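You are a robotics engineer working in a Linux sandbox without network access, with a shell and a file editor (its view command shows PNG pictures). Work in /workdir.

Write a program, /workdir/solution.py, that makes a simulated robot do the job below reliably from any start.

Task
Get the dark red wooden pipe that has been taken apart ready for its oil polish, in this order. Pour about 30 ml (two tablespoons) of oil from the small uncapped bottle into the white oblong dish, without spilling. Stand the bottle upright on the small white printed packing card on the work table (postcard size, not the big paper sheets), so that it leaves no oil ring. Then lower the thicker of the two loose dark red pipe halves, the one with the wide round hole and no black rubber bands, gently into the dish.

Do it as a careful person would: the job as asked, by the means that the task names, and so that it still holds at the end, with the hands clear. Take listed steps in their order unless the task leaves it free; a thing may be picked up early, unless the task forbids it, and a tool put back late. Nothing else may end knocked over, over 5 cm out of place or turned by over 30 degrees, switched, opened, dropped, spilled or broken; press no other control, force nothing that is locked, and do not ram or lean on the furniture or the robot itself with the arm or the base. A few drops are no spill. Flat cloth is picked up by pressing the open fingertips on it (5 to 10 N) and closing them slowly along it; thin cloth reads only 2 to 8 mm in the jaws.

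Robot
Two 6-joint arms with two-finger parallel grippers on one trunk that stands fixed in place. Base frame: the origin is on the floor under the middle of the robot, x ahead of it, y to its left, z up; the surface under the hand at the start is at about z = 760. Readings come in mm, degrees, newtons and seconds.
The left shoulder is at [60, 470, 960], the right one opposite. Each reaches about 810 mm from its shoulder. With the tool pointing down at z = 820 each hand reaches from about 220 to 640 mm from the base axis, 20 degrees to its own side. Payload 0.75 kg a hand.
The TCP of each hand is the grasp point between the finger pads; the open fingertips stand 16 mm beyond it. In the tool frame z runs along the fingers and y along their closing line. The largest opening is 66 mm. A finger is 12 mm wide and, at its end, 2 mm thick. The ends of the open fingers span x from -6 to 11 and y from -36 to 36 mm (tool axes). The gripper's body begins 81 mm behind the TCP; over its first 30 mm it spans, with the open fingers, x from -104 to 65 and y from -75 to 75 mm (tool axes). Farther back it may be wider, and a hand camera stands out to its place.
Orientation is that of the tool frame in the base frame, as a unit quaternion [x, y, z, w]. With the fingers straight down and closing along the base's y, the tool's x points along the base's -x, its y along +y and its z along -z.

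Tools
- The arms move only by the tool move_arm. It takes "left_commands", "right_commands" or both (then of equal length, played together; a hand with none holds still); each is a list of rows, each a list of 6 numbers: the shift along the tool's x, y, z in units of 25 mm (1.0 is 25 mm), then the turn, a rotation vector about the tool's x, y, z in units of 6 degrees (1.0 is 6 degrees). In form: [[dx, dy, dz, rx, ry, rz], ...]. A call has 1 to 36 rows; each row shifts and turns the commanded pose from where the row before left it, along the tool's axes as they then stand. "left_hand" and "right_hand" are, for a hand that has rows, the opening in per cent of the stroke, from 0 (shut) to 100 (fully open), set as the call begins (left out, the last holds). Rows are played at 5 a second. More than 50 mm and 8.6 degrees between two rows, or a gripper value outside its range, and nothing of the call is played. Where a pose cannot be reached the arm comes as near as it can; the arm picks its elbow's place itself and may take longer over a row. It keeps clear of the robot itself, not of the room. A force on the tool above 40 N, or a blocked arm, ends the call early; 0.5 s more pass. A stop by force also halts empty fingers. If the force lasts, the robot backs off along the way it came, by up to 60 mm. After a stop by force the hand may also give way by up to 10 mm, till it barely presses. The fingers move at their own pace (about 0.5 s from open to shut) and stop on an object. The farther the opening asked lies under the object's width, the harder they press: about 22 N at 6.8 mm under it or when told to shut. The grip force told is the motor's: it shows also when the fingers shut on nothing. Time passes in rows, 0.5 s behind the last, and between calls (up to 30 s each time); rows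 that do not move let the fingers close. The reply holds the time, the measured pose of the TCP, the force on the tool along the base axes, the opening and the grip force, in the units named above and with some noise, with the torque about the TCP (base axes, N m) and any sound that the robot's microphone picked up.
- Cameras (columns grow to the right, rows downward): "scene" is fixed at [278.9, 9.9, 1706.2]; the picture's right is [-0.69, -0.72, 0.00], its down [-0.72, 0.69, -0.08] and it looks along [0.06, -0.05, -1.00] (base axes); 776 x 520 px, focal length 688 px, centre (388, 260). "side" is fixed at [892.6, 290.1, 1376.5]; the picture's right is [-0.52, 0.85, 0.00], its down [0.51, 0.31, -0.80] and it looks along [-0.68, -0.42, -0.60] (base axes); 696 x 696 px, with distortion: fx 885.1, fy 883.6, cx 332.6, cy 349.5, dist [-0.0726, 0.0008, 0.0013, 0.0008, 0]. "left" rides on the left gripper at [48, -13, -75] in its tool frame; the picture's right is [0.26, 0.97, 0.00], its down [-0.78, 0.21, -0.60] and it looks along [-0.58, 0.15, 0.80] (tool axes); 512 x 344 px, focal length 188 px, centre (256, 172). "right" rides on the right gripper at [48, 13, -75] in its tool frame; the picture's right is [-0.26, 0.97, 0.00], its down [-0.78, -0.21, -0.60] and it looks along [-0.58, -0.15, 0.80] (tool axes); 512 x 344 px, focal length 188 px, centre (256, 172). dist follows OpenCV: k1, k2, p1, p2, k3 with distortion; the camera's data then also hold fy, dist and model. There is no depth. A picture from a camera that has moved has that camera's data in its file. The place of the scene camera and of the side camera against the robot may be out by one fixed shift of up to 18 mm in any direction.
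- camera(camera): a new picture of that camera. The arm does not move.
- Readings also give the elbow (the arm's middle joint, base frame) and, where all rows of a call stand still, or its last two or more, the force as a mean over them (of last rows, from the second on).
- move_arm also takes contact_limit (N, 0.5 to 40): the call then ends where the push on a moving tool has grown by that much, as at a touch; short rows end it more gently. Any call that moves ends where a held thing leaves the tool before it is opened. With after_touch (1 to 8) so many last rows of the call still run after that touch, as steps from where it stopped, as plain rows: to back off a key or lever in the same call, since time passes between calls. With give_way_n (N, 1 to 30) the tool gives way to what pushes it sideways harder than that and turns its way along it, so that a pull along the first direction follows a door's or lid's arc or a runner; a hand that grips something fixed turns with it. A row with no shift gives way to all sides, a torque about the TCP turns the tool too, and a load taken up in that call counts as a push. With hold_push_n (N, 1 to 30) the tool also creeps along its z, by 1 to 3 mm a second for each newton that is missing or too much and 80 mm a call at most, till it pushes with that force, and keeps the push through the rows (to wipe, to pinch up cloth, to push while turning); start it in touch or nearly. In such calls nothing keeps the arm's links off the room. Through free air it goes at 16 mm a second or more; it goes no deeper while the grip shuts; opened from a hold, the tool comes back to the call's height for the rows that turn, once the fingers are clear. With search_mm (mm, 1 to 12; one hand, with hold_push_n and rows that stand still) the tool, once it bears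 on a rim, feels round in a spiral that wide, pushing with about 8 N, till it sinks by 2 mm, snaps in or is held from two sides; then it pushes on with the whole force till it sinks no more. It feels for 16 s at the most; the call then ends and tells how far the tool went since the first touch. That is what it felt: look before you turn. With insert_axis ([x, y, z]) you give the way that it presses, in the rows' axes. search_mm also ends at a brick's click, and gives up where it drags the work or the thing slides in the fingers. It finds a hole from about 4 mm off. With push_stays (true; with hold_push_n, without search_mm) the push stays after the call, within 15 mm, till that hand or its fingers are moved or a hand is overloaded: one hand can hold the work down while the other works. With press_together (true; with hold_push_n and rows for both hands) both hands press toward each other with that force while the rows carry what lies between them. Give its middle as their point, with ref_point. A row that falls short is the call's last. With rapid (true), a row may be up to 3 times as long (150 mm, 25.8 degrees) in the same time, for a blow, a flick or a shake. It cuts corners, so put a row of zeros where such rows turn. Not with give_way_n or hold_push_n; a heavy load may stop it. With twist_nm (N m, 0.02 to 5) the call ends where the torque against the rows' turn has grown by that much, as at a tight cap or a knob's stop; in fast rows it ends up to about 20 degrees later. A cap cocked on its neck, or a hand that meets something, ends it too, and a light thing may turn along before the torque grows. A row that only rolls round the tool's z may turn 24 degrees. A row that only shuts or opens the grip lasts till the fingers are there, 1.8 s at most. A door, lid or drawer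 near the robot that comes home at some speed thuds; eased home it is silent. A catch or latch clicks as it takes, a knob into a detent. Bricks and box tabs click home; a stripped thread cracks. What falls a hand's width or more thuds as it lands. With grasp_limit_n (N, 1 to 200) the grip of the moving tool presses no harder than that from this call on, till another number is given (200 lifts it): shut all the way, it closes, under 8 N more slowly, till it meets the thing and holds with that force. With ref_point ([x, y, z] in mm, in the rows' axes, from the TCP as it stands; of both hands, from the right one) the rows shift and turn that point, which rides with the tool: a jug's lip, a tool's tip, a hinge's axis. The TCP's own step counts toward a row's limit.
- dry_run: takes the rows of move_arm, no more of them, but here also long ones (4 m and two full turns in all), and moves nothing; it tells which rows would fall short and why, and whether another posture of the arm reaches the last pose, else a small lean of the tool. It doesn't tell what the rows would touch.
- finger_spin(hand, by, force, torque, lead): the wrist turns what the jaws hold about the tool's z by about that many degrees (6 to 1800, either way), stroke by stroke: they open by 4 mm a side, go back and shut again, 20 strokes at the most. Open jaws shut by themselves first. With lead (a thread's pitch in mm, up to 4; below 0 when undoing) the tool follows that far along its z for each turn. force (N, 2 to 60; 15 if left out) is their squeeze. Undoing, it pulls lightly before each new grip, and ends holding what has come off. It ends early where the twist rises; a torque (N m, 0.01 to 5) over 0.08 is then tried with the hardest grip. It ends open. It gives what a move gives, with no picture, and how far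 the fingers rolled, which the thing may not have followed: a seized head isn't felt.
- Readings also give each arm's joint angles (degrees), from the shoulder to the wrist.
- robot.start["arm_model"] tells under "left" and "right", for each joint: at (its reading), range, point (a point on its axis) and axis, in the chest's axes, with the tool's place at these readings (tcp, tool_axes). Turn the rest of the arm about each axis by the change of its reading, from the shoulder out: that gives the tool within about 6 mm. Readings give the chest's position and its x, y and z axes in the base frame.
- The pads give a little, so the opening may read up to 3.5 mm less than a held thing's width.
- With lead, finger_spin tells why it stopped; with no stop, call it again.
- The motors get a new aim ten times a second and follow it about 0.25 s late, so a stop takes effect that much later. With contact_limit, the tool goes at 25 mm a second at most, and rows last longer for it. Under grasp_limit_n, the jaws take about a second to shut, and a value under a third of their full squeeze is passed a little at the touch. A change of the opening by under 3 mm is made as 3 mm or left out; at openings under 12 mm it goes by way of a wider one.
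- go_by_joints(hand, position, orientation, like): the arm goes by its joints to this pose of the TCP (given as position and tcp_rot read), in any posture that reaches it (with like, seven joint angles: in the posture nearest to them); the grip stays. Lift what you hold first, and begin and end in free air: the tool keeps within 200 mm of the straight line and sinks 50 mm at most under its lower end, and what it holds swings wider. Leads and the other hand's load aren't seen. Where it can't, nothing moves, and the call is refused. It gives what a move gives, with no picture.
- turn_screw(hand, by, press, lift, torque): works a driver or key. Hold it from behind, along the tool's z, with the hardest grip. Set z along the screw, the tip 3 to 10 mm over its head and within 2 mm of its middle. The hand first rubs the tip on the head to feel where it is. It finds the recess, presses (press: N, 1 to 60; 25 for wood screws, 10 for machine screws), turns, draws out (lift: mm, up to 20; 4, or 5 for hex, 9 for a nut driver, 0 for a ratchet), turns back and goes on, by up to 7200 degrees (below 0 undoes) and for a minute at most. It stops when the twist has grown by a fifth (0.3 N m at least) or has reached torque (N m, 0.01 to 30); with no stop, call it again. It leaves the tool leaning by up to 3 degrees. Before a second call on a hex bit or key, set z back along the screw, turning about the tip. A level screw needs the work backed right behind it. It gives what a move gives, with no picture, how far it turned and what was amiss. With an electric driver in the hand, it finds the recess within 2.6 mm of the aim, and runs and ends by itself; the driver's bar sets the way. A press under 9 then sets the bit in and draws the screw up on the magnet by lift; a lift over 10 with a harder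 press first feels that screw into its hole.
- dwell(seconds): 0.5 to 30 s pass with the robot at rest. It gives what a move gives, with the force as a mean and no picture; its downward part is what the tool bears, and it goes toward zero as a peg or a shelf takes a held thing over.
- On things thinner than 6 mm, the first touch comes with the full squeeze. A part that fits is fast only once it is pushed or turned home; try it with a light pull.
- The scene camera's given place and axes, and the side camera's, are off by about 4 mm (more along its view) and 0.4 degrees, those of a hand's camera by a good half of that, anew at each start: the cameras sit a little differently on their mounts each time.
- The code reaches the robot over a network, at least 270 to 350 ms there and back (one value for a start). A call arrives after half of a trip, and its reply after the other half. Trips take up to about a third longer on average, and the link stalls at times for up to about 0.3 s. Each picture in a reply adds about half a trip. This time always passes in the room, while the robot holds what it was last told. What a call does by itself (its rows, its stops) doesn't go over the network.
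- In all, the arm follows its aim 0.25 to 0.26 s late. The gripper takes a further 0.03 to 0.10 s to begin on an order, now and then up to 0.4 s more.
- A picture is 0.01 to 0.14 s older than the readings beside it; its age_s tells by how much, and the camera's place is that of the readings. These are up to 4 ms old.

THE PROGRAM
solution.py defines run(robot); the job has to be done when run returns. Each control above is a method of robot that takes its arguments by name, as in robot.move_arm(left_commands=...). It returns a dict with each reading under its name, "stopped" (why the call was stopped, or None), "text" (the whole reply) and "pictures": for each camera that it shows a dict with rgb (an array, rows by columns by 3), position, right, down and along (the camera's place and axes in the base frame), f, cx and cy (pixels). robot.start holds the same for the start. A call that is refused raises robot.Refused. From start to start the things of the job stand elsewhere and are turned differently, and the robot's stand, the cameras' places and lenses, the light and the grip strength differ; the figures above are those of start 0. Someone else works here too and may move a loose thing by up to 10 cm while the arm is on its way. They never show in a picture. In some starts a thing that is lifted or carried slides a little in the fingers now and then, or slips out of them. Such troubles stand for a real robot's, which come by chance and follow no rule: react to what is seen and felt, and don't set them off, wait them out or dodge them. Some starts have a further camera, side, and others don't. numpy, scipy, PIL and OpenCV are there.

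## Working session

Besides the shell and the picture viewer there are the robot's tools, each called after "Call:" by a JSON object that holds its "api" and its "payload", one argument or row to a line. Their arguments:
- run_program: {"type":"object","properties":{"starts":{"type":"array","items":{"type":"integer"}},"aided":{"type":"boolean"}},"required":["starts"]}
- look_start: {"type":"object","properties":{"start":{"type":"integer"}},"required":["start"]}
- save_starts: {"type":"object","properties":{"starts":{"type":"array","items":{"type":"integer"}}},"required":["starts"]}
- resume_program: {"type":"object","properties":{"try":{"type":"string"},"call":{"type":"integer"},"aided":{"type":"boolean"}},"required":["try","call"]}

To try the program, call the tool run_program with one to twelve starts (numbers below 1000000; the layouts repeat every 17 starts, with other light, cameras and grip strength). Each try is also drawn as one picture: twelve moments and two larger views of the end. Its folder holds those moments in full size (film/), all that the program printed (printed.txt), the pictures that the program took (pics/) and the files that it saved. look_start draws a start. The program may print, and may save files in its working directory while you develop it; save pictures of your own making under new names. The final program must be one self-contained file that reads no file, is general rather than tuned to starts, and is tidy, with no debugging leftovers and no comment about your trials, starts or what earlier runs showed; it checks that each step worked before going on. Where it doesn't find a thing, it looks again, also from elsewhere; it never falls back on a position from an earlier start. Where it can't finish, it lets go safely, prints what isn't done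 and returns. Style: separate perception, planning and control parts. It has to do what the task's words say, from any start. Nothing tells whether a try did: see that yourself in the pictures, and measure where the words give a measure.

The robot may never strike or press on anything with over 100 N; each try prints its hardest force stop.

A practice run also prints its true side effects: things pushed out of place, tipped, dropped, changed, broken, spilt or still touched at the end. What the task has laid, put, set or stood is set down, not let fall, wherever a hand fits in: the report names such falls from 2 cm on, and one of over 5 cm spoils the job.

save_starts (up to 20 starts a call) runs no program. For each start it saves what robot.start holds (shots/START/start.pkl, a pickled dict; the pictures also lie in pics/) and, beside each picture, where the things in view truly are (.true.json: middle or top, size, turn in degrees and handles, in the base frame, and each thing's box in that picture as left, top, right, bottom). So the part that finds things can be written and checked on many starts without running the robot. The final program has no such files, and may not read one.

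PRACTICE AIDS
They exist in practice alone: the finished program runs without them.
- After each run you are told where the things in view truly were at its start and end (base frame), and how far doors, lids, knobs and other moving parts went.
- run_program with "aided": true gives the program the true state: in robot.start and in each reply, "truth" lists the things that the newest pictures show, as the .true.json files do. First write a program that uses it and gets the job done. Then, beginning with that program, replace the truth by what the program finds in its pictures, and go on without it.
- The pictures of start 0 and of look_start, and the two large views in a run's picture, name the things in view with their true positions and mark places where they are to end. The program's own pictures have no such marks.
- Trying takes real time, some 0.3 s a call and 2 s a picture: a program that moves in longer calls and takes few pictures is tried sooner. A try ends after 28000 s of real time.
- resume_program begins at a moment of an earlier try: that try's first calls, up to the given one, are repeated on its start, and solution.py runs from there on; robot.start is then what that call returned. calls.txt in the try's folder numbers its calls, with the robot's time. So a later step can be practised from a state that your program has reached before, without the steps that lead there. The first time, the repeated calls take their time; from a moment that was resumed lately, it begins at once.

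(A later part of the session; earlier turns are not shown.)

Call:
{"api": "run_program", "payload": {
  "starts": [212,214,215,216,217,218,219,207,208,210,213,220]
}}

```text
start 212: the program ran to its end; ended at 255 s after 150 calls; force stops 0; side effects: none; picture: runs/016_start212/film.png
truly, at the start (base frame, mm): bottle of mineral oil middle [295.0, -100.0, 821.0], turned -90.0 degrees; oblong dish middle [385.0, 110.0, 768.0], turned -90.0 degrees; packing card middle [415.0, -110.0, 761.0], turned -90.0 degrees; padauk pipe bowl middle [260.0, 90.0, 777.0], turned -90.0 degrees; pat of beeswax middle [372.0, 28.0, 768.0], turned -127.0 degrees; lid middle [440.0, -250.0, 767.0], turned -90.0 degrees; padauk pipe stem middle [407.0, 75.0, 775.0], turned 84.0 degrees; blue polishing cloth middle [437.0, 132.0, 772.0], its own corners [[408.0, 153.0, 767.0], [417.0, 105.0, 770.0], [463.0, 113.0, 764.0], [458.0, 161.0, 767.0]], 94% lying open; bloodwood pipe stem middle [579.0, 237.0, 794.0], turned -27.0 degrees; rubber ring middle [580.0, 220.0, 785.0]; bloodwood pipe bowl middle [579.0, 237.0, 778.0], turned -27.0 degrees; paper towel middle [615.0, 35.0, 760.0], its own corners [[475.0, 285.0, 761.0], [475.0, -215.0, 762.0], [755.0, -215.0, 763.0], [755.0, 285.0, 760.0]], 100% lying open; walnut pipe stem middle [641.0, 213.0, 795.0], turned -35.0 degrees; rubber ring middle [640.0, 197.0, 785.0]; walnut pipe bowl middle [641.0, 213.0, 779.0], turned -35.0 degrees; lid middle [635.0, -275.0, 780.0], turned -78.0 degrees
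truly, at the end (base frame, mm): bottle of mineral oil middle [416.0, -110.0, 823.0], turned -144.0 degrees; oblong dish middle [385.0, 110.0, 768.0], turned -90.0 degrees; packing card middle [415.0, -110.0, 761.0], turned -90.0 degrees; padauk pipe bowl middle [381.0, 180.0, 782.0], turned 149.0 degrees; lid middle [440.0, -250.0, 767.0], turned -90.0 degrees; bloodwood pipe stem middle [579.0, 237.0, 794.0], turned -27.0 degrees; blue polishing cloth middle [437.0, 132.0, 771.0], its own corners [[408.0, 153.0, 766.0], [418.0, 105.0, 766.0], [461.0, 113.0, 764.0], [457.0, 161.0, 767.0]], 91% lying open; bar of buffing compound middle [620.0, -390.0, 771.0], turned -76.0 degrees; bloodwood pipe bowl middle [579.0, 237.0, 778.0], turned -27.0 degrees; rubber ring middle [580.0, 220.0, 785.0]; yellow rag middle [601.0, -536.0, 762.0], its own corners [[531.0, -483.0, 762.0], [546.0, -604.0, 761.0], [667.0, -585.0, 765.0], [648.0, -467.0, 763.0]], 95% lying open; lid middle [635.0, -275.0, 780.0], turned -78.0 degrees; left eye shield of the buffer middle [752.0, -400.0, 954.0], turned to -0.0 degrees (shut 0.0, open 95.0); padauk pipe stem middle [407.0, 75.0, 775.0], turned 84.0 degrees; tin of paste wax middle [635.0, -275.0, 770.0], turned -78.0 degrees; walnut pipe stem middle [641.0, 213.0, 795.0], turned -35.0 degrees
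truly, parts that move: left eye shield of the buffer turns from 0 (shut) to 95 (open) degrees: -0 at the start, -0 to -0 on the way, -0 at the end
The dish holds about 29 ml of oil.
The job is done.

start 214: the program ran to its end; ended at 383 s after 224 calls; force stops 0; side effects: none; picture: runs/016_start214/film.png
truly, at the start (base frame, mm): bottle of mineral oil middle [379.0, -66.0, 821.0], turned -38.0 degrees; oblong dish middle [449.0, 112.0, 768.0], turned 92.0 degrees; packing card middle [465.0, -110.0, 761.0], turned -90.0 degrees; padauk pipe bowl middle [310.0, 90.0, 777.0], turned -90.0 degrees; padauk pipe stem middle [426.0, 145.0, 775.0], turned -94.0 degrees; pat of beeswax middle [458.0, 194.0, 768.0], turned 55.0 degrees; blue polishing cloth middle [398.0, 87.0, 772.0], its own corners [[428.0, 68.0, 767.0], [417.0, 115.0, 770.0], [372.0, 106.0, 764.0], [378.0, 58.0, 767.0]], 93% lying open; lid middle [490.0, -250.0, 767.0], turned -90.0 degrees; bloodwood pipe stem middle [629.0, 237.0, 794.0], turned -27.0 degrees; bloodwood pipe bowl middle [629.0, 237.0, 778.0], turned -27.0 degrees; walnut pipe stem middle [691.0, 213.0, 795.0], turned -35.0 degrees; walnut pipe bowl middle [691.0, 213.0, 779.0], turned -35.0 degrees; paper towel middle [665.0, 35.0, 760.0], its own corners [[525.0, 285.0, 761.0], [525.0, -215.0, 762.0], [805.0, -215.0, 763.0], [805.0, 285.0, 760.0]], 100% lying open; maple pipe stem middle [736.0, 195.0, 794.0], turned -28.0 degrees; order list middle [706.0, 268.0, 761.0], its own corners [[560.0, 367.0, 760.0], [574.0, 152.0, 761.0], [852.0, 170.0, 760.0], [838.0, 385.0, 760.0]], 100% lying open; maple pipe bowl middle [736.0, 195.0, 778.0], turned -28.0 degrees
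truly, at the end (base frame, mm): bottle of mineral oil middle [468.0, -134.0, 823.0], turned -74.0 degrees; oblong dish middle [449.0, 112.0, 768.0], turned 93.0 degrees; packing card middle [466.0, -135.0, 761.0], turned -86.0 degrees; padauk pipe bowl middle [455.0, 62.0, 782.0], turned -148.0 degrees; lid middle [490.0, -250.0, 767.0], turned -90.0 degrees; pat of beeswax middle [458.0, 195.0, 768.0], turned 55.0 degrees; padauk pipe stem middle [426.0, 146.0, 775.0], turned -94.0 degrees; blue polishing cloth middle [398.0, 87.0, 771.0], its own corners [[428.0, 68.0, 766.0], [416.0, 116.0, 766.0], [373.0, 106.0, 763.0], [380.0, 58.0, 767.0]], 89% lying open; bar of buffing compound middle [670.0, -390.0, 771.0], turned -76.0 degrees
Trying again, as the bottle slid in the fingers.
Trying again, as the bottle slipped out of the fingers.
The dish holds about 28 ml of oil.
Trying again, as the card is no longer where it was.
The job is done.

start 215: the program ran to its end; ended at 277 s after 163 calls; force stops 0; side effects: none; picture: runs/016_start215/film.png
truly, at the start (base frame, mm): bottle of mineral oil middle [285.0, -69.0, 821.0], turned -159.0 degrees; oblong dish middle [403.0, 95.0, 768.0], turned 86.0 degrees; packing card middle [399.0, -117.0, 761.0], turned -5.0 degrees; padauk pipe bowl middle [260.0, 40.0, 777.0], turned -90.0 degrees; padauk pipe stem middle [384.0, 131.0, 775.0], turned -100.0 degrees; blue polishing cloth middle [349.0, 76.0, 772.0], its own corners [[377.0, 53.0, 767.0], [372.0, 102.0, 770.0], [325.0, 97.0, 764.0], [327.0, 49.0, 767.0]], 94% lying open; pat of beeswax middle [421.0, 176.0, 768.0], turned 49.0 degrees; lid middle [440.0, -300.0, 767.0], turned -90.0 degrees; bloodwood pipe stem middle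 [579.0, 187.0, 794.0], turned -27.0 degrees; rubber ring middle [580.0, 170.0, 785.0]; bloodwood pipe bowl middle [579.0, 187.0, 778.0], turned -27.0 degrees; walnut pipe stem middle [641.0, 163.0, 795.0], turned -35.0 degrees
truly, at the end (base frame, mm): bottle of mineral oil middle [401.0, -116.0, 823.0], turned 150.0 degrees; oblong dish middle [403.0, 95.0, 768.0], turned 86.0 degrees; packing card middle [399.0, -117.0, 761.0], turned -5.0 degrees; padauk pipe bowl middle [406.0, 29.0, 782.0], turned 176.0 degrees; lid middle [440.0, -300.0, 767.0], turned -90.0 degrees; pat of beeswax middle [421.0, 176.0, 768.0], turned 49.0 degrees; padauk pipe stem middle [384.0, 131.0, 775.0], turned -100.0 degrees; bar of buffing compound middle [620.0, -440.0, 771.0], turned -76.0 degrees; lid middle [635.0, -325.0, 780.0], turned -78.0 degrees; bloodwood pipe stem middle [579.0, 187.0, 794.0], turned -27.0 degrees; tin of paste wax middle [635.0, -325.0, 770.0], turned -78.0 degrees; left eye shield of the buffer middle [752.0, -450.0, 954.0], turned to -0.0 degrees (shut 0.0, open 95.0); bloodwood pipe bowl middle [579.0, 187.0, 778.0], turned -27.0 degrees; rubber ring middle [580.0, 170.0, 785.0]; blue polishing cloth middle [350.0, 76.0, 771.0], its own corners [[377.0, 53.0, 766.0], [371.0, 102.0, 766.0], [327.0, 97.0, 763.0], [328.0, 49.0, 767.0]], 91% lying open; oak pipe stem middle [665.0, 425.0, 776.0], turned 7.0 degrees
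truly, parts that move: left eye shield of the buffer turns from 0 (shut) to 95 (open) degrees: -0 at the start, -0 to -0 on the way, -0 at the end
The dish holds about 28 ml of oil.
The job is done.

start 216: the program ran to its end; ended at 286 s after 158 calls; force stops 0; side effects: none; picture: runs/016_start216/film.png
truly, at the start (base frame, mm): bottle of mineral oil middle [295.0, -150.0, 821.0], turned -90.0 degrees; oblong dish middle [385.0, 60.0, 768.0], turned -90.0 degrees; packing card middle [415.0, -160.0, 761.0], turned -90.0 degrees; padauk pipe bowl middle [260.0, 40.0, 777.0], turned -90.0 degrees; blue polishing cloth middle [437.0, 82.0, 772.0], its own corners [[408.0, 103.0, 767.0], [417.0, 55.0, 770.0], [463.0, 63.0, 764.0], [458.0, 111.0, 767.0]], 94% lying open; padauk pipe stem middle [407.0, 25.0, 775.0], turned 84.0 degrees; pat of beeswax middle [372.0, -22.0, 768.0], turned -127.0 degrees; bloodwood pipe stem middle [579.0, 187.0, 794.0], turned -27.0 degrees; rubber ring middle [580.0, 170.0, 785.0]; bloodwood pipe bowl middle [579.0, 187.0, 778.0], turned -27.0 degrees; lid middle [440.0, -300.0, 767.0], turned -90.0 degrees; walnut pipe stem middle [641.0, 163.0, 795.0], turned -35.0 degrees; rubber ring middle [640.0, 147.0, 785.0]; walnut pipe bowl middle [641.0, 163.0, 779.0], turned -35.0 degrees; paper towel middle [615.0, -15.0, 760.0], its own corners [[475.0, 235.0, 761.0], [475.0, -265.0, 762.0], [755.0, -265.0, 763.0], [755.0, 235.0, 760.0]], 100% lying open; maple pipe stem middle [686.0, 144.0, 794.0], turned -28.0 degrees
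truly, at the end (base frame, mm): bottle of mineral oil middle [413.0, -163.0, 823.0], turned -147.0 degrees; oblong dish middle [385.0, 60.0, 768.0], turned -90.0 degrees; packing card middle [415.0, -160.0, 761.0], turned -90.0 degrees; padauk pipe bowl middle [383.0, 123.0, 782.0], turned 120.0 degrees; lid middle [440.0, -300.0, 767.0], turned -90.0 degrees; bloodwood pipe stem middle [579.0, 187.0, 794.0], turned -27.0 degrees; bar of buffing compound middle [620.0, -440.0, 771.0], turned -76.0 degrees; bloodwood pipe bowl middle [579.0, 187.0, 778.0], turned -27.0 degrees; lid middle [635.0, -325.0, 780.0], turned -78.0 degrees; rubber ring middle [580.0, 170.0, 785.0]; oak pipe stem middle [665.0, 425.0, 776.0], turned 7.0 degrees; tin of paste wax middle [635.0, -325.0, 770.0], turned -78.0 degrees; blue polishing cloth middle [437.0, 82.0, 771.0], its own corners [[408.0, 103.0, 766.0], [418.0, 55.0, 766.0], [461.0, 63.0, 764.0], [457.0, 111.0, 767.0]], 91% lying open; left eye shield of the buffer middle [752.0, -450.0, 954.0], turned to -0.0 degrees (shut 0.0, open 95.0); oak pipe bowl middle [677.0, 475.0, 782.0], turned 3.0 degrees; yellow rag middle [601.0, -586.0, 762.0], its own corners [[531.0, -533.0, 762.0], [546.0, -654.0, 761.0], [667.0, -635.0, 765.0], [648.0, -517.0, 763.0]], 95% lying open
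truly, parts that move: left eye shield of the buffer turns from 0 (shut) to 95 (open) degrees: -0 at the start, -0 to -0 on the way, -0 at the end
The dish holds about 31 ml of oil.
The job is done.

start 217: the program ran to its end; ended at 262 s after 154 calls; force stops 0; side effects: none; picture: runs/016_start217/film.png
truly, at the start (base frame, mm): bottle of mineral oil middle [363.0, -163.0, 821.0], turned -30.0 degrees; oblong dish middle [435.0, 10.0, 768.0], turned -90.0 degrees; packing card middle [454.0, -179.0, 761.0], turned -90.0 degrees; padauk pipe bowl middle [324.0, 54.0, 777.0], turned 151.0 degrees; blue polishing cloth middle [487.0, 32.0, 772.0], its own corners [[458.0, 53.0, 767.0], [467.0, 5.0, 770.0], [513.0, 13.0, 764.0], [508.0, 61.0, 767.0]], 94% lying open; padauk pipe stem middle [457.0, -25.0, 775.0], turned 84.0 degrees; pat of beeswax middle [422.0, -72.0, 768.0], turned -127.0 degrees; bloodwood pipe stem middle [629.0, 137.0, 794.0], turned -27.0 degrees; rubber ring middle [630.0, 120.0, 785.0]; bloodwood pipe bowl middle [629.0, 137.0, 778.0], turned -27.0 degrees; lid middle [490.0, -350.0, 767.0], turned -90.0 degrees; walnut pipe stem middle [691.0, 113.0, 795.0], turned -35.0 degrees; rubber ring middle [690.0, 97.0, 785.0]; walnut pipe bowl middle [691.0, 113.0, 779.0], turned -35.0 degrees; paper towel middle [665.0, -65.0, 760.0], its own corners [[525.0, 185.0, 761.0], [525.0, -315.0, 762.0], [805.0, -315.0, 763.0], [805.0, 185.0, 760.0]], 100% lying open; order list middle [706.0, 168.0, 761.0], its own corners [[560.0, 267.0, 760.0], [574.0, 52.0, 761.0], [852.0, 69.0, 760.0], [838.0, 285.0, 760.0]], 100% lying open
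truly, at the end (base frame, mm): bottle of mineral oil middle [452.0, -178.0, 823.0], turned -39.0 degrees; oblong dish middle [435.0, 10.0, 768.0], turned -90.0 degrees; packing card middle [454.0, -179.0, 761.0], turned -90.0 degrees; padauk pipe bowl middle [433.0, 76.0, 782.0], turned 136.0 degrees; lid middle [490.0, -350.0, 767.0], turned -90.0 degrees; lid middle [685.0, -375.0, 780.0], turned -78.0 degrees; bar of buffing compound middle [670.0, -490.0, 771.0], turned -76.0 degrees; pat of beeswax middle [422.0, -72.0, 768.0], turned -127.0 degrees
The dish holds about 33 ml of oil.
The job is done.

start 218: the program ran to its end; ended at 264 s after 155 calls; force stops 0; side effects: none; picture: runs/016_start218/film.png
truly, at the start (base frame, mm): bottle of mineral oil middle [340.0, -125.0, 821.0], turned -69.0 degrees; oblong dish middle [426.0, 92.0, 768.0], turned 86.0 degrees; packing card middle [433.0, -136.0, 761.0], turned -77.0 degrees; padauk pipe bowl middle [310.0, 90.0, 777.0], turned -90.0 degrees; padauk pipe stem middle [406.0, 128.0, 775.0], turned -100.0 degrees; blue polishing cloth middle [372.0, 73.0, 772.0], its own corners [[401.0, 50.0, 767.0], [395.0, 99.0, 770.0], [348.0, 94.0, 764.0], [350.0, 45.0, 767.0]], 93% lying open; pat of beeswax middle [444.0, 173.0, 768.0], turned 49.0 degrees; lid middle [490.0, -250.0, 767.0], turned -90.0 degrees; bloodwood pipe stem middle [629.0, 237.0, 794.0], turned -27.0 degrees; rubber ring middle [630.0, 220.0, 785.0]; bloodwood pipe bowl middle [629.0, 237.0, 778.0], turned -27.0 degrees
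truly, at the end (base frame, mm): bottle of mineral oil middle [435.0, -136.0, 823.0], turned -91.0 degrees; oblong dish middle [426.0, 92.0, 768.0], turned 86.0 degrees; packing card middle [433.0, -136.0, 761.0], turned -77.0 degrees; padauk pipe bowl middle [428.0, 39.0, 782.0], turned -167.0 degrees; lid middle [490.0, -250.0, 767.0], turned -90.0 degrees; pat of beeswax middle [444.0, 173.0, 768.0], turned 49.0 degrees; padauk pipe stem middle [406.0, 128.0, 775.0], turned -100.0 degrees; bloodwood pipe stem middle [629.0, 237.0, 794.0], turned -27.0 degrees; blue polishing cloth middle [373.0, 73.0, 771.0], its own corners [[400.0, 50.0, 766.0], [394.0, 99.0, 766.0], [350.0, 93.0, 764.0], [351.0, 45.0, 767.0]], 92% lying open; bloodwood pipe bowl middle [629.0, 237.0, 778.0], turned -27.0 degrees; rubber ring middle [630.0, 220.0, 785.0]; bar of buffing compound middle [670.0, -390.0, 771.0], turned -76.0 degrees
The dish holds about 29 ml of oil.
The job is done.

start 219: the program ran to its end; ended at 266 s after 152 calls; force stops 0; side effects: none; picture: runs/016_start219/film.png
truly, at the start (base frame, mm): bottle of mineral oil middle [328.0, -99.0, 821.0], turned 62.0 degrees; oblong dish middle [426.0, 106.0, 768.0], turned -87.0 degrees; packing card middle [439.0, -102.0, 761.0], turned 100.0 degrees; padauk pipe bowl middle [302.0, 130.0, 777.0], turned 68.0 degrees; blue polishing cloth middle [477.0, 131.0, 772.0], its own corners [[447.0, 150.0, 767.0], [458.0, 103.0, 770.0], [503.0, 112.0, 764.0], [497.0, 160.0, 767.0]], 94% lying open; pat of beeswax middle [417.0, 24.0, 768.0], turned -125.0 degrees; padauk pipe stem middle [449.0, 72.0, 775.0], turned 86.0 degrees; lid middle [490.0, -250.0, 767.0], turned -90.0 degrees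; bloodwood pipe stem middle [629.0, 237.0, 794.0], turned -27.0 degrees; rubber ring middle [630.0, 220.0, 785.0]; bloodwood pipe bowl middle [629.0, 237.0, 778.0], turned -27.0 degrees; walnut pipe stem middle [691.0, 213.0, 795.0], turned -35.0 degrees; rubber ring middle [690.0, 197.0, 785.0]; walnut pipe bowl middle [691.0, 213.0, 779.0], turned -35.0 degrees
truly, at the end (base frame, mm): bottle of mineral oil middle [440.0, -100.0, 823.0], turned 39.0 degrees; oblong dish middle [426.0, 106.0, 768.0], turned -87.0 degrees; packing card middle [439.0, -102.0, 761.0], turned 100.0 degrees; padauk pipe bowl middle [417.0, 172.0, 782.0], turned 123.0 degrees; lid middle [490.0, -250.0, 767.0], turned -90.0 degrees; blue polishing cloth middle [477.0, 131.0, 771.0], its own corners [[447.0, 150.0, 766.0], [459.0, 103.0, 766.0], [502.0, 113.0, 763.0], [495.0, 161.0, 767.0]], 91% lying open; bloodwood pipe stem middle [629.0, 237.0, 794.0], turned -27.0 degrees; bloodwood pipe bowl middle [629.0, 237.0, 778.0], turned -27.0 degrees; rubber ring middle [630.0, 220.0, 785.0]; padauk pipe stem middle [449.0, 72.0, 775.0], turned 86.0 degrees; bar of buffing compound middle [670.0, -390.0, 771.0], turned -76.0 degrees
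The dish holds about 31 ml of oil.
The job is done.

start 207: the program ran to its end; ended at 264 s after 146 calls; force stops 0; side effects: none; picture: runs/016_start207/film.png
truly, at the start (base frame, mm): bottle of mineral oil middle [395.0, -150.0, 821.0], turned -90.0 degrees; oblong dish middle [485.0, 60.0, 768.0], turned -90.0 degrees; packing card middle [515.0, -160.0, 761.0], turned -90.0 degrees; padauk pipe bowl middle [360.0, 40.0, 777.0], turned -90.0 degrees; pat of beeswax middle [472.0, -22.0, 768.0], turned -127.0 degrees; padauk pipe stem middle [507.0, 26.0, 775.0], turned 84.0 degrees; blue polishing cloth middle [537.0, 82.0, 772.0], its own corners [[508.0, 103.0, 767.0], [517.0, 55.0, 770.0], [563.0, 63.0, 764.0], [558.0, 111.0, 767.0]], 94% lying open; lid middle [540.0, -300.0, 767.0], turned -90.0 degrees
truly, at the end (base frame, mm): bottle of mineral oil middle [518.0, -158.0, 823.0], turned -100.0 degrees; oblong dish middle [485.0, 60.0, 768.0], turned -90.0 degrees; packing card middle [515.0, -160.0, 761.0], turned -90.0 degrees; padauk pipe bowl middle [481.0, 128.0, 782.0], turned 150.0 degrees; lid middle [540.0, -300.0, 767.0], turned -90.0 degrees
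The dish holds about 31 ml of oil.
The job is done.

start 208: the program ran to its end; ended at 281 s after 166 calls; force stops 0; side effects: none; picture: runs/016_start208/film.png
truly, at the start (base frame, mm): bottle of mineral oil middle [295.0, -150.0, 821.0], turned -90.0 degrees; oblong dish middle [385.0, 60.0, 768.0], turned -90.0 degrees; packing card middle [415.0, -160.0, 761.0], turned -90.0 degrees; padauk pipe bowl middle [260.0, 40.0, 777.0], turned -90.0 degrees; blue polishing cloth middle [437.0, 82.0, 772.0], its own corners [[408.0, 103.0, 767.0], [417.0, 55.0, 770.0], [463.0, 63.0, 764.0], [458.0, 111.0, 767.0]], 94% lying open; padauk pipe stem middle [407.0, 25.0, 775.0], turned 84.0 degrees; pat of beeswax middle [372.0, -22.0, 768.0], turned -127.0 degrees; lid middle [440.0, -300.0, 767.0], turned -90.0 degrees; bloodwood pipe stem middle [579.0, 187.0, 794.0], turned -27.0 degrees; rubber ring middle [580.0, 170.0, 785.0]; bloodwood pipe bowl middle [579.0, 187.0, 778.0], turned -27.0 degrees; walnut pipe stem middle [641.0, 163.0, 795.0], turned -35.0 degrees; rubber ring middle [640.0, 147.0, 785.0]; lid middle [635.0, -325.0, 780.0], turned -78.0 degrees; walnut pipe bowl middle [641.0, 163.0, 779.0], turned -35.0 degrees; tin of paste wax middle [635.0, -325.0, 770.0], turned -78.0 degrees
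truly, at the end (base frame, mm): bottle of mineral oil middle [419.0, -159.0, 823.0], turned -139.0 degrees; oblong dish middle [385.0, 60.0, 768.0], turned -90.0 degrees; packing card middle [415.0, -160.0, 761.0], turned -90.0 degrees; padauk pipe bowl middle [382.0, 122.0, 782.0], turned 120.0 degrees; lid middle [440.0, -300.0, 767.0], turned -90.0 degrees; bar of buffing compound middle [620.0, -440.0, 771.0], turned -76.0 degrees; bloodwood pipe stem middle [579.0, 187.0, 794.0], turned -27.0 degrees; lid middle [635.0, -325.0, 780.0], turned -78.0 degrees; tin of paste wax middle [635.0, -325.0, 770.0], turned -78.0 degrees; bloodwood pipe bowl middle [579.0, 187.0, 778.0], turned -27.0 degrees; rubber ring middle [580.0, 170.0, 785.0]; left eye shield of the buffer middle [752.0, -450.0, 954.0], turned to -0.0 degrees (shut 0.0, open 95.0); blue polishing cloth middle [437.0, 82.0, 771.0], its own corners [[408.0, 103.0, 766.0], [418.0, 55.0, 766.0], [461.0, 63.0, 763.0], [457.0, 111.0, 767.0]], 91% lying open; oak pipe stem middle [665.0, 425.0, 776.0], turned 7.0 degrees; oak pipe bowl middle [677.0, 475.0, 782.0], turned 3.0 degrees; yellow rag middle [601.0, -586.0, 762.0], its own corners [[531.0, -533.0, 762.0], [546.0, -654.0, 761.0], [667.0, -635.0, 765.0], [648.0, -517.0, 763.0]], 95% lying open
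truly, parts that move: left eye shield of the buffer turns from 0 (shut) to 95 (open) degrees: -0 at the start, -0 to -0 on the way, -0 at the end
The dish holds about 32 ml of oil.
The job is done.

start 210: the program ran to its end; ended at 287 s after 158 calls; force stops 0; side effects: none; picture: runs/016_start210/film.png
truly, at the start (base frame, mm): bottle of mineral oil middle [295.0, -150.0, 821.0], turned -90.0 degrees; oblong dish middle [385.0, 60.0, 768.0], turned -90.0 degrees; packing card middle [415.0, -160.0, 761.0], turned -90.0 degrees; padauk pipe bowl middle [260.0, 40.0, 777.0], turned -90.0 degrees; padauk pipe stem middle [407.0, 26.0, 775.0], turned 84.0 degrees; blue polishing cloth middle [437.0, 82.0, 772.0], its own corners [[408.0, 103.0, 767.0], [417.0, 55.0, 770.0], [463.0, 63.0, 764.0], [458.0, 111.0, 767.0]], 94% lying open; pat of beeswax middle [372.0, -22.0, 768.0], turned -127.0 degrees; lid middle [440.0, -300.0, 767.0], turned -90.0 degrees; bloodwood pipe stem middle [579.0, 187.0, 794.0], turned -27.0 degrees; bloodwood pipe bowl middle [579.0, 187.0, 778.0], turned -27.0 degrees; walnut pipe stem middle [641.0, 163.0, 795.0], turned -35.0 degrees; walnut pipe bowl middle [641.0, 163.0, 779.0], turned -35.0 degrees; paper towel middle [615.0, -15.0, 760.0], its own corners [[475.0, 235.0, 761.0], [475.0, -265.0, 762.0], [755.0, -265.0, 763.0], [755.0, 235.0, 760.0]], 100% lying open; maple pipe stem middle [686.0, 145.0, 794.0], turned -28.0 degrees; order list middle [656.0, 218.0, 761.0], its own corners [[510.0, 317.0, 760.0], [524.0, 102.0, 761.0], [802.0, 120.0, 760.0], [788.0, 335.0, 760.0]], 100% lying open; maple pipe bowl middle [686.0, 145.0, 778.0], turned -28.0 degrees
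truly, at the end (base frame, mm): bottle of mineral oil middle [419.0, -159.0, 823.0], turned -133.0 degrees; oblong dish middle [385.0, 60.0, 768.0], turned -90.0 degrees; packing card middle [415.0, -160.0, 761.0], turned -90.0 degrees; padauk pipe bowl middle [381.0, 126.0, 782.0], turned 120.0 degrees; lid middle [440.0, -300.0, 767.0], turned -90.0 degrees; bar of buffing compound middle [620.0, -440.0, 771.0], turned -76.0 degrees; bloodwood pipe stem middle [579.0, 187.0, 794.0], turned -27.0 degrees; lid middle [635.0, -325.0, 780.0], turned -78.0 degrees; tin of paste wax middle [635.0, -325.0, 770.0], turned -78.0 degrees; bloodwood pipe bowl middle [579.0, 187.0, 778.0], turned -27.0 degrees; rubber ring middle [580.0, 170.0, 785.0]; left eye shield of the buffer middle [752.0, -450.0, 954.0], turned to -0.0 degrees (shut 0.0, open 95.0); oak pipe stem middle [665.0, 425.0, 776.0], turned 7.0 degrees; blue polishing cloth middle [437.0, 82.0, 771.0], its own corners [[408.0, 103.0, 766.0], [418.0, 55.0, 766.0], [461.0, 63.0, 764.0], [457.0, 111.0, 767.0]], 91% lying open; yellow rag middle [601.0, -586.0, 762.0], its own corners [[531.0, -532.0, 762.0], [546.0, -654.0, 761.0], [667.0, -635.0, 765.0], [649.0, -517.0, 763.0]], 95% lying open; oak pipe bowl middle [677.0, 475.0, 782.0], turned 3.0 degrees
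truly, parts that move: left eye shield of the buffer turns from 0 (shut) to 95 (open) degrees: -0 at the start, -0 to -0 on the way, -0 at the end
The dish holds about 32 ml of oil.
The job is done.

start 213: the program ran to its end; ended at 436 s after 230 calls; force stops 0; side effects: none; picture: runs/016_start213/film.png
truly, at the start (base frame, mm): bottle of mineral oil middle [390.0, -193.0, 821.0], turned -19.0 degrees; oblong dish middle [418.0, 43.0, 768.0], turned 102.0 degrees; packing card middle [465.0, -160.0, 761.0], turned -90.0 degrees; padauk pipe bowl middle [310.0, 40.0, 777.0], turned -90.0 degrees; lid middle [490.0, -300.0, 767.0], turned -90.0 degrees; padauk pipe stem middle [389.0, 72.0, 775.0], turned -84.0 degrees; pat of beeswax middle [413.0, 125.0, 768.0], turned 65.0 degrees; blue polishing cloth middle [372.0, 10.0, 772.0], its own corners [[405.0, -4.0, 767.0], [386.0, 41.0, 770.0], [343.0, 24.0, 764.0], [357.0, -23.0, 767.0]], 94% lying open; lid middle [685.0, -325.0, 780.0], turned -78.0 degrees; tin of paste wax middle [685.0, -325.0, 770.0], turned -78.0 degrees; bloodwood pipe stem middle [629.0, 187.0, 794.0], turned -27.0 degrees; bar of buffing compound middle [670.0, -440.0, 771.0], turned -76.0 degrees; rubber ring middle [630.0, 170.0, 785.0]; bloodwood pipe bowl middle [629.0, 187.0, 778.0], turned -27.0 degrees; left eye shield of the buffer middle [802.0, -450.0, 954.0], turned to -0.0 degrees (shut 0.0, open 95.0)
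truly, at the end (base frame, mm): bottle of mineral oil middle [463.0, -160.0, 823.0], turned -27.0 degrees; oblong dish middle [418.0, 43.0, 768.0], turned 102.0 degrees; packing card middle [465.0, -160.0, 761.0], turned -90.0 degrees; padauk pipe bowl middle [437.0, -20.0, 782.0], turned -33.0 degrees; lid middle [490.0, -300.0, 767.0], turned -90.0 degrees; pat of beeswax middle [413.0, 125.0, 768.0], turned 65.0 degrees; padauk pipe stem middle [389.0, 72.0, 775.0], turned -84.0 degrees; bar of buffing compound middle [670.0, -440.0, 771.0], turned -76.0 degrees; bloodwood pipe stem middle [629.0, 187.0, 794.0], turned -27.0 degrees
truly, parts that move: left eye shield of the buffer turns from 0 (shut) to 95 (open) degrees: -0 at the start, -0 to -0 on the way, -0 at the end
Trying again, as the bottle slipped out of the fingers.
Trying again, as the bottle slipped out of the fingers.
The dish holds about 29 ml of oil.
Trying again, as the dish is no longer where it was.
Trying again, as the dish is no longer where it was.
Trying again, as the dish is no longer where it was.
Trying again, as the dish is no longer where it was.
The job is done.

start 220: the program ran to its end; ended at 323 s after 166 calls; force stops 0; side effects: none; picture: runs/016_start220/film.png
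truly, at the start (base frame, mm): bottle of mineral oil middle [338.0, -104.0, 821.0], turned 23.0 degrees; oblong dish middle [435.0, 110.0, 768.0], turned -90.0 degrees; packing card middle [457.0, -107.0, 761.0], turned -57.0 degrees; padauk pipe bowl middle [302.0, 181.0, 777.0], turned -102.0 degrees; padauk pipe stem middle [457.0, 75.0, 775.0], turned 84.0 degrees; pat of beeswax middle [422.0, 28.0, 768.0], turned -127.0 degrees; blue polishing cloth middle [487.0, 132.0, 772.0], its own corners [[458.0, 153.0, 767.0], [467.0, 105.0, 770.0], [513.0, 113.0, 764.0], [508.0, 161.0, 767.0]], 94% lying open; lid middle [490.0, -250.0, 767.0], turned -90.0 degrees; bloodwood pipe stem middle [629.0, 237.0, 794.0], turned -27.0 degrees; rubber ring middle [630.0, 220.0, 785.0]; bloodwood pipe bowl middle [629.0, 237.0, 778.0], turned -27.0 degrees; rubber ring middle [643.0, 246.0, 785.0]
truly, at the end (base frame, mm): bottle of mineral oil middle [336.0, -100.0, 821.0], turned 24.0 degrees; oblong dish middle [435.0, 110.0, 768.0], turned -90.0 degrees; packing card middle [457.0, -107.0, 761.0], turned -57.0 degrees; padauk pipe bowl middle [302.0, 181.0, 777.0], turned -102.0 degrees; lid middle [490.0, -250.0, 767.0], turned -90.0 degrees; blue polishing cloth middle [487.0, 132.0, 771.0], its own corners [[458.0, 153.0, 766.0], [468.0, 105.0, 766.0], [511.0, 113.0, 763.0], [507.0, 161.0, 766.0]], 91% lying open; bloodwood pipe stem middle [629.0, 237.0, 794.0], turned -27.0 degrees; bar of buffing compound middle [670.0, -390.0, 771.0], turned -76.0 degrees; rubber ring middle [643.0, 246.0, 785.0]; bloodwood pipe bowl middle [629.0, 237.0, 778.0], turned -27.0 degrees; rubber ring middle [630.0, 220.0, 785.0]; padauk pipe stem middle [457.0, 75.0, 775.0],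 turned 84.0 degrees; yellow rag middle [651.0, -536.0, 762.0], its own corners [[581.0, -483.0, 762.0], [596.0, -604.0, 761.0], [717.0, -585.0, 765.0], [698.0, -467.0, 763.0]], 95% lying open
The dish holds about 30 ml of oil.
Trying again, as the card is no longer where it was.
Trying again, as the card is no longer where it was.
Trying again, as the card is no longer where it was.
Trying again, as the card is no longer where it was.
Trying again, as the card is no longer where it was.
Trying again, as the card is no longer where it was.
Trying again, as the card is no longer where it was.
Stopped, as the card is no longer where it was. Not done: stand the bottle on the card; lower the pipe bowl into the dish.
```

```bash
cd /workdir/runs; grep -n "" 016_start220/dbg.txt | sed -n '1,30p' | cut -c1-220; echo ...; grep -n "card" 016_start220/dbg.txt | tail -42 | cut -c1-200
```

```text
1:follow: 1 l t=3.1 p=[339.1 398.6 297.6] lack=[0.9 1.  2.4] 0.8d q=[ 14. -13. 105.   1.  89.  -0.] F=[12.8, -4.0, 6.2] w=66.0
2:follow: 1 r t=6.5 p=[ 340.4 -397.3  296.1] lack=[-0.4 -2.1  3.9] 1.0d q=[ 14. -13. 105.   1.  89.  -0.] F=[14.1, 4.7, 6.5] w=66.0
3:discover: bottle scene True
4:discover: bowl scene True
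5:discover: dish scene True
6:discover: card scene True [1.7s]
7:follow: 1 l t=17.1 p=[354.7 122.2 224.5] lack=[ 1.4 -2.1 -0.8] 0.5d q=[ 50.  17.  82.   0.  76. -30.] F=[-11.0, 13.5, -4.2] w=66.0
8:observe: #9 left bottle+[ 344.5 -107.4] bowl. dish+[442.  108.2] card+[ 464.5 -109.9] off=[-0.4 -0.5  0.   2.8 -1.7 -0.1] z=760.1
9:follow: 1 l t=21.3 p=[288.8 175.5 186.9] lack=[-0.1 -1.2  1.4] 0.7d q=[ 52.  -9. 128.  -1.  32.  30.] F=[10.2, -10.5, -0.8] w=66.0
10:observe: #11 left bottle+[ 344.5 -107.8] bowl+[306.9 178.6] dish+[442.  108.5] card+[ 464.3 -109.9] off=[-0.5 -0.6  0.2  2.6 -1.8 -0.3] z=759.8
11:follow: 1 l t=25.4 p=[340.6 400.9 297.2] lack=[-0.6 -1.3  2.6] 0.5d q=[ 14. -13. 105.   0.  89.  -0.] F=[-0.9, -1.2, -9.6] w=66.0
12:follow: 1 r t=28.8 p=[362.2 -74.3 219.9] lack=[-0.7  1.1  2.8] 0.3d q=[53. 25. 70.  0. 80. 30.] F=[-11.8, -16.5, -3.7] w=66.0
13:observe: #14 right bottle+[ 343.  -106.5] bowl+[305.4 179.6] dish+[440.4 109.5] card+[ 462.8 -108.7] off=[-0.7 -0.  -0.1  0.2  0.4  1.9] z=759.7
14:follow: 1 r t=33.2 p=[ 315.6 -161.   180.1] lack=[ 2.1 -0.4  2.4] 0.6d q=[ 50.  -3. 123.   0.  31. -30.] F=[9.6, 12.3, -0.4] w=66.0
15:observe: #16 right bottle+[ 340.  -106.3] bowl. dish+[438.4 109.3] card+[ 460. -109.] off=[-0.6  0.   0.   0.1  0.5  1.9] z=759.7
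16:follow: 1 r t=37.9 p=[ 340.  -398.   295.8] lack=[ 0.  -1.4  3.9] 1.3d q=[ 14. -13. 105.   1.  88.  -1.] F=[0.4, 0.5, -8.7] w=66.0
17:observe: #18 scene bottle+[ 340.3 -106.3] bowl+[304.  179.7] dish+[438.7 109.1] card+[ 460.4 -109.1] z=759.7
18:observe: #19 scene bottle+[ 340.5 -106.3] bowl+[304.3 179.5] dish+[439. 109.] card+[ 460.7 -109.1] z=759.7
19:bottle_grip: right pitch 30 gap 30
20:follow: 1 r t=44.7 p=[ 306.4 -182.2  123.4] lack=[-2.3  0.1 -3.2] 0.5d q=[ 38.   5. 149. -39. -38.  18.] F=[2.9, 1.4, 8.0] w=66.0
21:observe: #21 right bottle+[ 340.  -106.8] bowl+[303.7 179.2] dish. card+[ 459.9 -109.4] off=[-0.4  0.   0.4  0.3  0.   2.4] z=759.5
22:follow: 2 r t=48.0 p=[ 322.9 -143.8   86.1] lack=[-0.5  0.2 -1.1] 0.2d q=[ 42.  18. 142. -30. -41.  12.] F=[-6.4, -7.5, 9.3] w=66.0
23:observe: #23 right bottle+[ 339. -107.] bowl+[302.9 179.2] dish. card+[ 458.7 -109.6] off=[-0.4 -0.3  0.5  0.1  0.2  2.8] z=759.5
24:follow: 2 r t=50.8 p=[ 336.2 -114.5   59.9] lack=[-0.6  0.5 -1.5] 0.5d q=[ 45.  26. 135. -27. -42.  10.] F=[-5.9, -7.9, 9.7] w=66.0
25:observe: #25 right bottle+[ 338.7 -107.1] bowl+[302.6 179.2] dish. card. off=[-0.4 -0.4  0.6 -0.1  0.3  3.1] z=759.6
26:nudge: r t=53.2 p=[ 338.6 -105.    48.9] lack=[1.2 0.2 1.2] 0.2d q=[ 46.  29. 133. -25. -43.   9.] F=[-5.8, -7.7, 9.4] w=66.0
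27:grip: right 0 w=43.8 g=33.4
28:follow: #28 bottle True slide=[-0.1 -0.5  0.5] [ 0.1 -0.4 -0.6]
29:observe: #28 right bowl+[302.4 178.9] dish. card. off=[-0.4 -0.4  0.5 -0.   0.2  2.9] z=759.7
30:follow: 2 r t=58.4 p=[ 338.3 -103.    99.2] lack=[ 0.6 -0.4  0.3] 0.2d q=[ 46.  19. 133. -30. -35.  15.] F=[8.9, 8.2, -14.0] w=43.8
...
15:observe: #16 right bottle+[ 340.  -106.3] bowl. dish+[438.4 109.3] card+[ 460. -109.] off=[-0.6  0.   0.   0.1  0.5  1.9] z=759.7
17:observe: #18 scene bottle+[ 340.3 -106.3] bowl+[304.  179.7] dish+[438.7 109.1] card+[ 460.4 -109.1] z=759.7
18:observe: #19 scene bottle+[ 340.5 -106.3] bowl+[304.3 179.5] dish+[439. 109.] card+[ 460.7 -109.1] z=759.7
21:observe: #21 right bottle+[ 340.  -106.8] bowl+[303.7 179.2] dish. card+[ 459.9 -109.4] off=[-0.4  0.   0.4  0.3  0.   2.4] z=759.5
23:observe: #23 right bottle+[ 339. -107.] bowl+[302.9 179.2] dish. card+[ 458.7 -109.6] off=[-0.4 -0.3  0.5  0.1  0.2  2.8] z=759.5
25:observe: #25 right bottle+[ 338.7 -107.1] bowl+[302.6 179.2] dish. card. off=[-0.4 -0.4  0.6 -0.1  0.3  3.1] z=759.6
29:observe: #28 right bowl+[302.4 178.9] dish. card. off=[-0.4 -0.4  0.5 -0.   0.2  2.9] z=759.7
32:observe: #30 right bowl+[302.3 178.9] dish. card. off=[-0.4 -0.4  0.5 -0.1  0.3  3. ] z=759.8
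36:observe: #32 left bowl+[303.8 176.4] dish+[438.2 105.3] card. off=[-0.3 -0.2  0.1  2.6 -1.7 -0.3] z=759.3
41:observe: #36 right bowl. dish. card. off=[-0.6 -0.5  0.8  0.1  0.1  2.5] z=759.3
46:observe: #40 right bowl. dish. card. off=[-0.6 -0.5  0.9  0.1  0.1  2.5] z=759.3
93:observe: #96 right bowl. dish. card. off=[-0.6 -0.5  0.9  0.1  0.1  2.4] z=759.3
100:observe: #102 right bowl. dish. card. off=[-0.6 -0.5  0.9  0.1  0.1  2.4] z=759.3
101:observe: #103 scene bowl+[304.  176.2] dish+[438.3 105.1] card. z=759.3
103:discover: card scene False [1.6s]
105:discover: card scene True [1.9s]
108:observe: #109 right bowl. dish. card. off=[-0.6 -0.5  0.8  0.1  0.1  2.4] z=759.3
109:observe: #110 scene bowl+[304.2 176. ] dish+[438.5 105. ] card. z=759.3
111:discover: card scene False [1.5s]
113:discover: card scene True [2.4s]
116:observe: #116 right bowl. dish. card. off=[-0.6 -0.5  0.8  0.1  0.1  2.5] z=759.3
117:observe: #117 scene bowl+[304.4 175.9] dish+[438.7 104.9] card. z=759.3
119:discover: card scene False [1.8s]
121:discover: card scene True [2.7s]
124:observe: #123 right bowl. dish. card. off=[-0.7 -0.5  0.8  0.   0.1  2.5] z=759.3
125:observe: #124 scene bowl+[304.6 175.8] dish+[438.9 104.8] card. z=759.3
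127:discover: card scene False [1.9s]
129:discover: card scene True [2.7s]
132:observe: #130 right bowl. dish. card. off=[-0.7 -0.4  0.8  0.   0.1  2.5] z=759.3
133:observe: #131 scene bowl+[304.8 175.7] dish+[439.1 104.8] card. z=759.3
135:discover: card scene False [1.9s]
137:discover: card scene True [2.5s]
140:observe: #137 right bowl. dish. card. off=[-0.7 -0.4  0.8  0.   0.1  2.5] z=759.3
141:observe: #138 scene bowl+[305.  175.6] dish+[439.3 104.8] card. z=759.3
143:discover: card scene False [1.8s]
145:discover: card scene True [2.3s]
148:observe: #144 right bowl. dish. card. off=[-0.7 -0.4  0.8 -0.   0.1  2.5] z=759.3
149:observe: #145 scene bowl+[305.1 175.5] dish+[439.4 104.7] card. z=759.3
151:discover: card scene False [2.1s]
153:discover: card scene True [2.1s]
156:observe: #151 right bowl. dish. card. off=[-0.7 -0.4  0.8 -0.   0.1  2.5] z=759.3
157:observe: #152 scene bowl+[305.3 175.4] dish+[439.5 104.7] card. z=759.3
```

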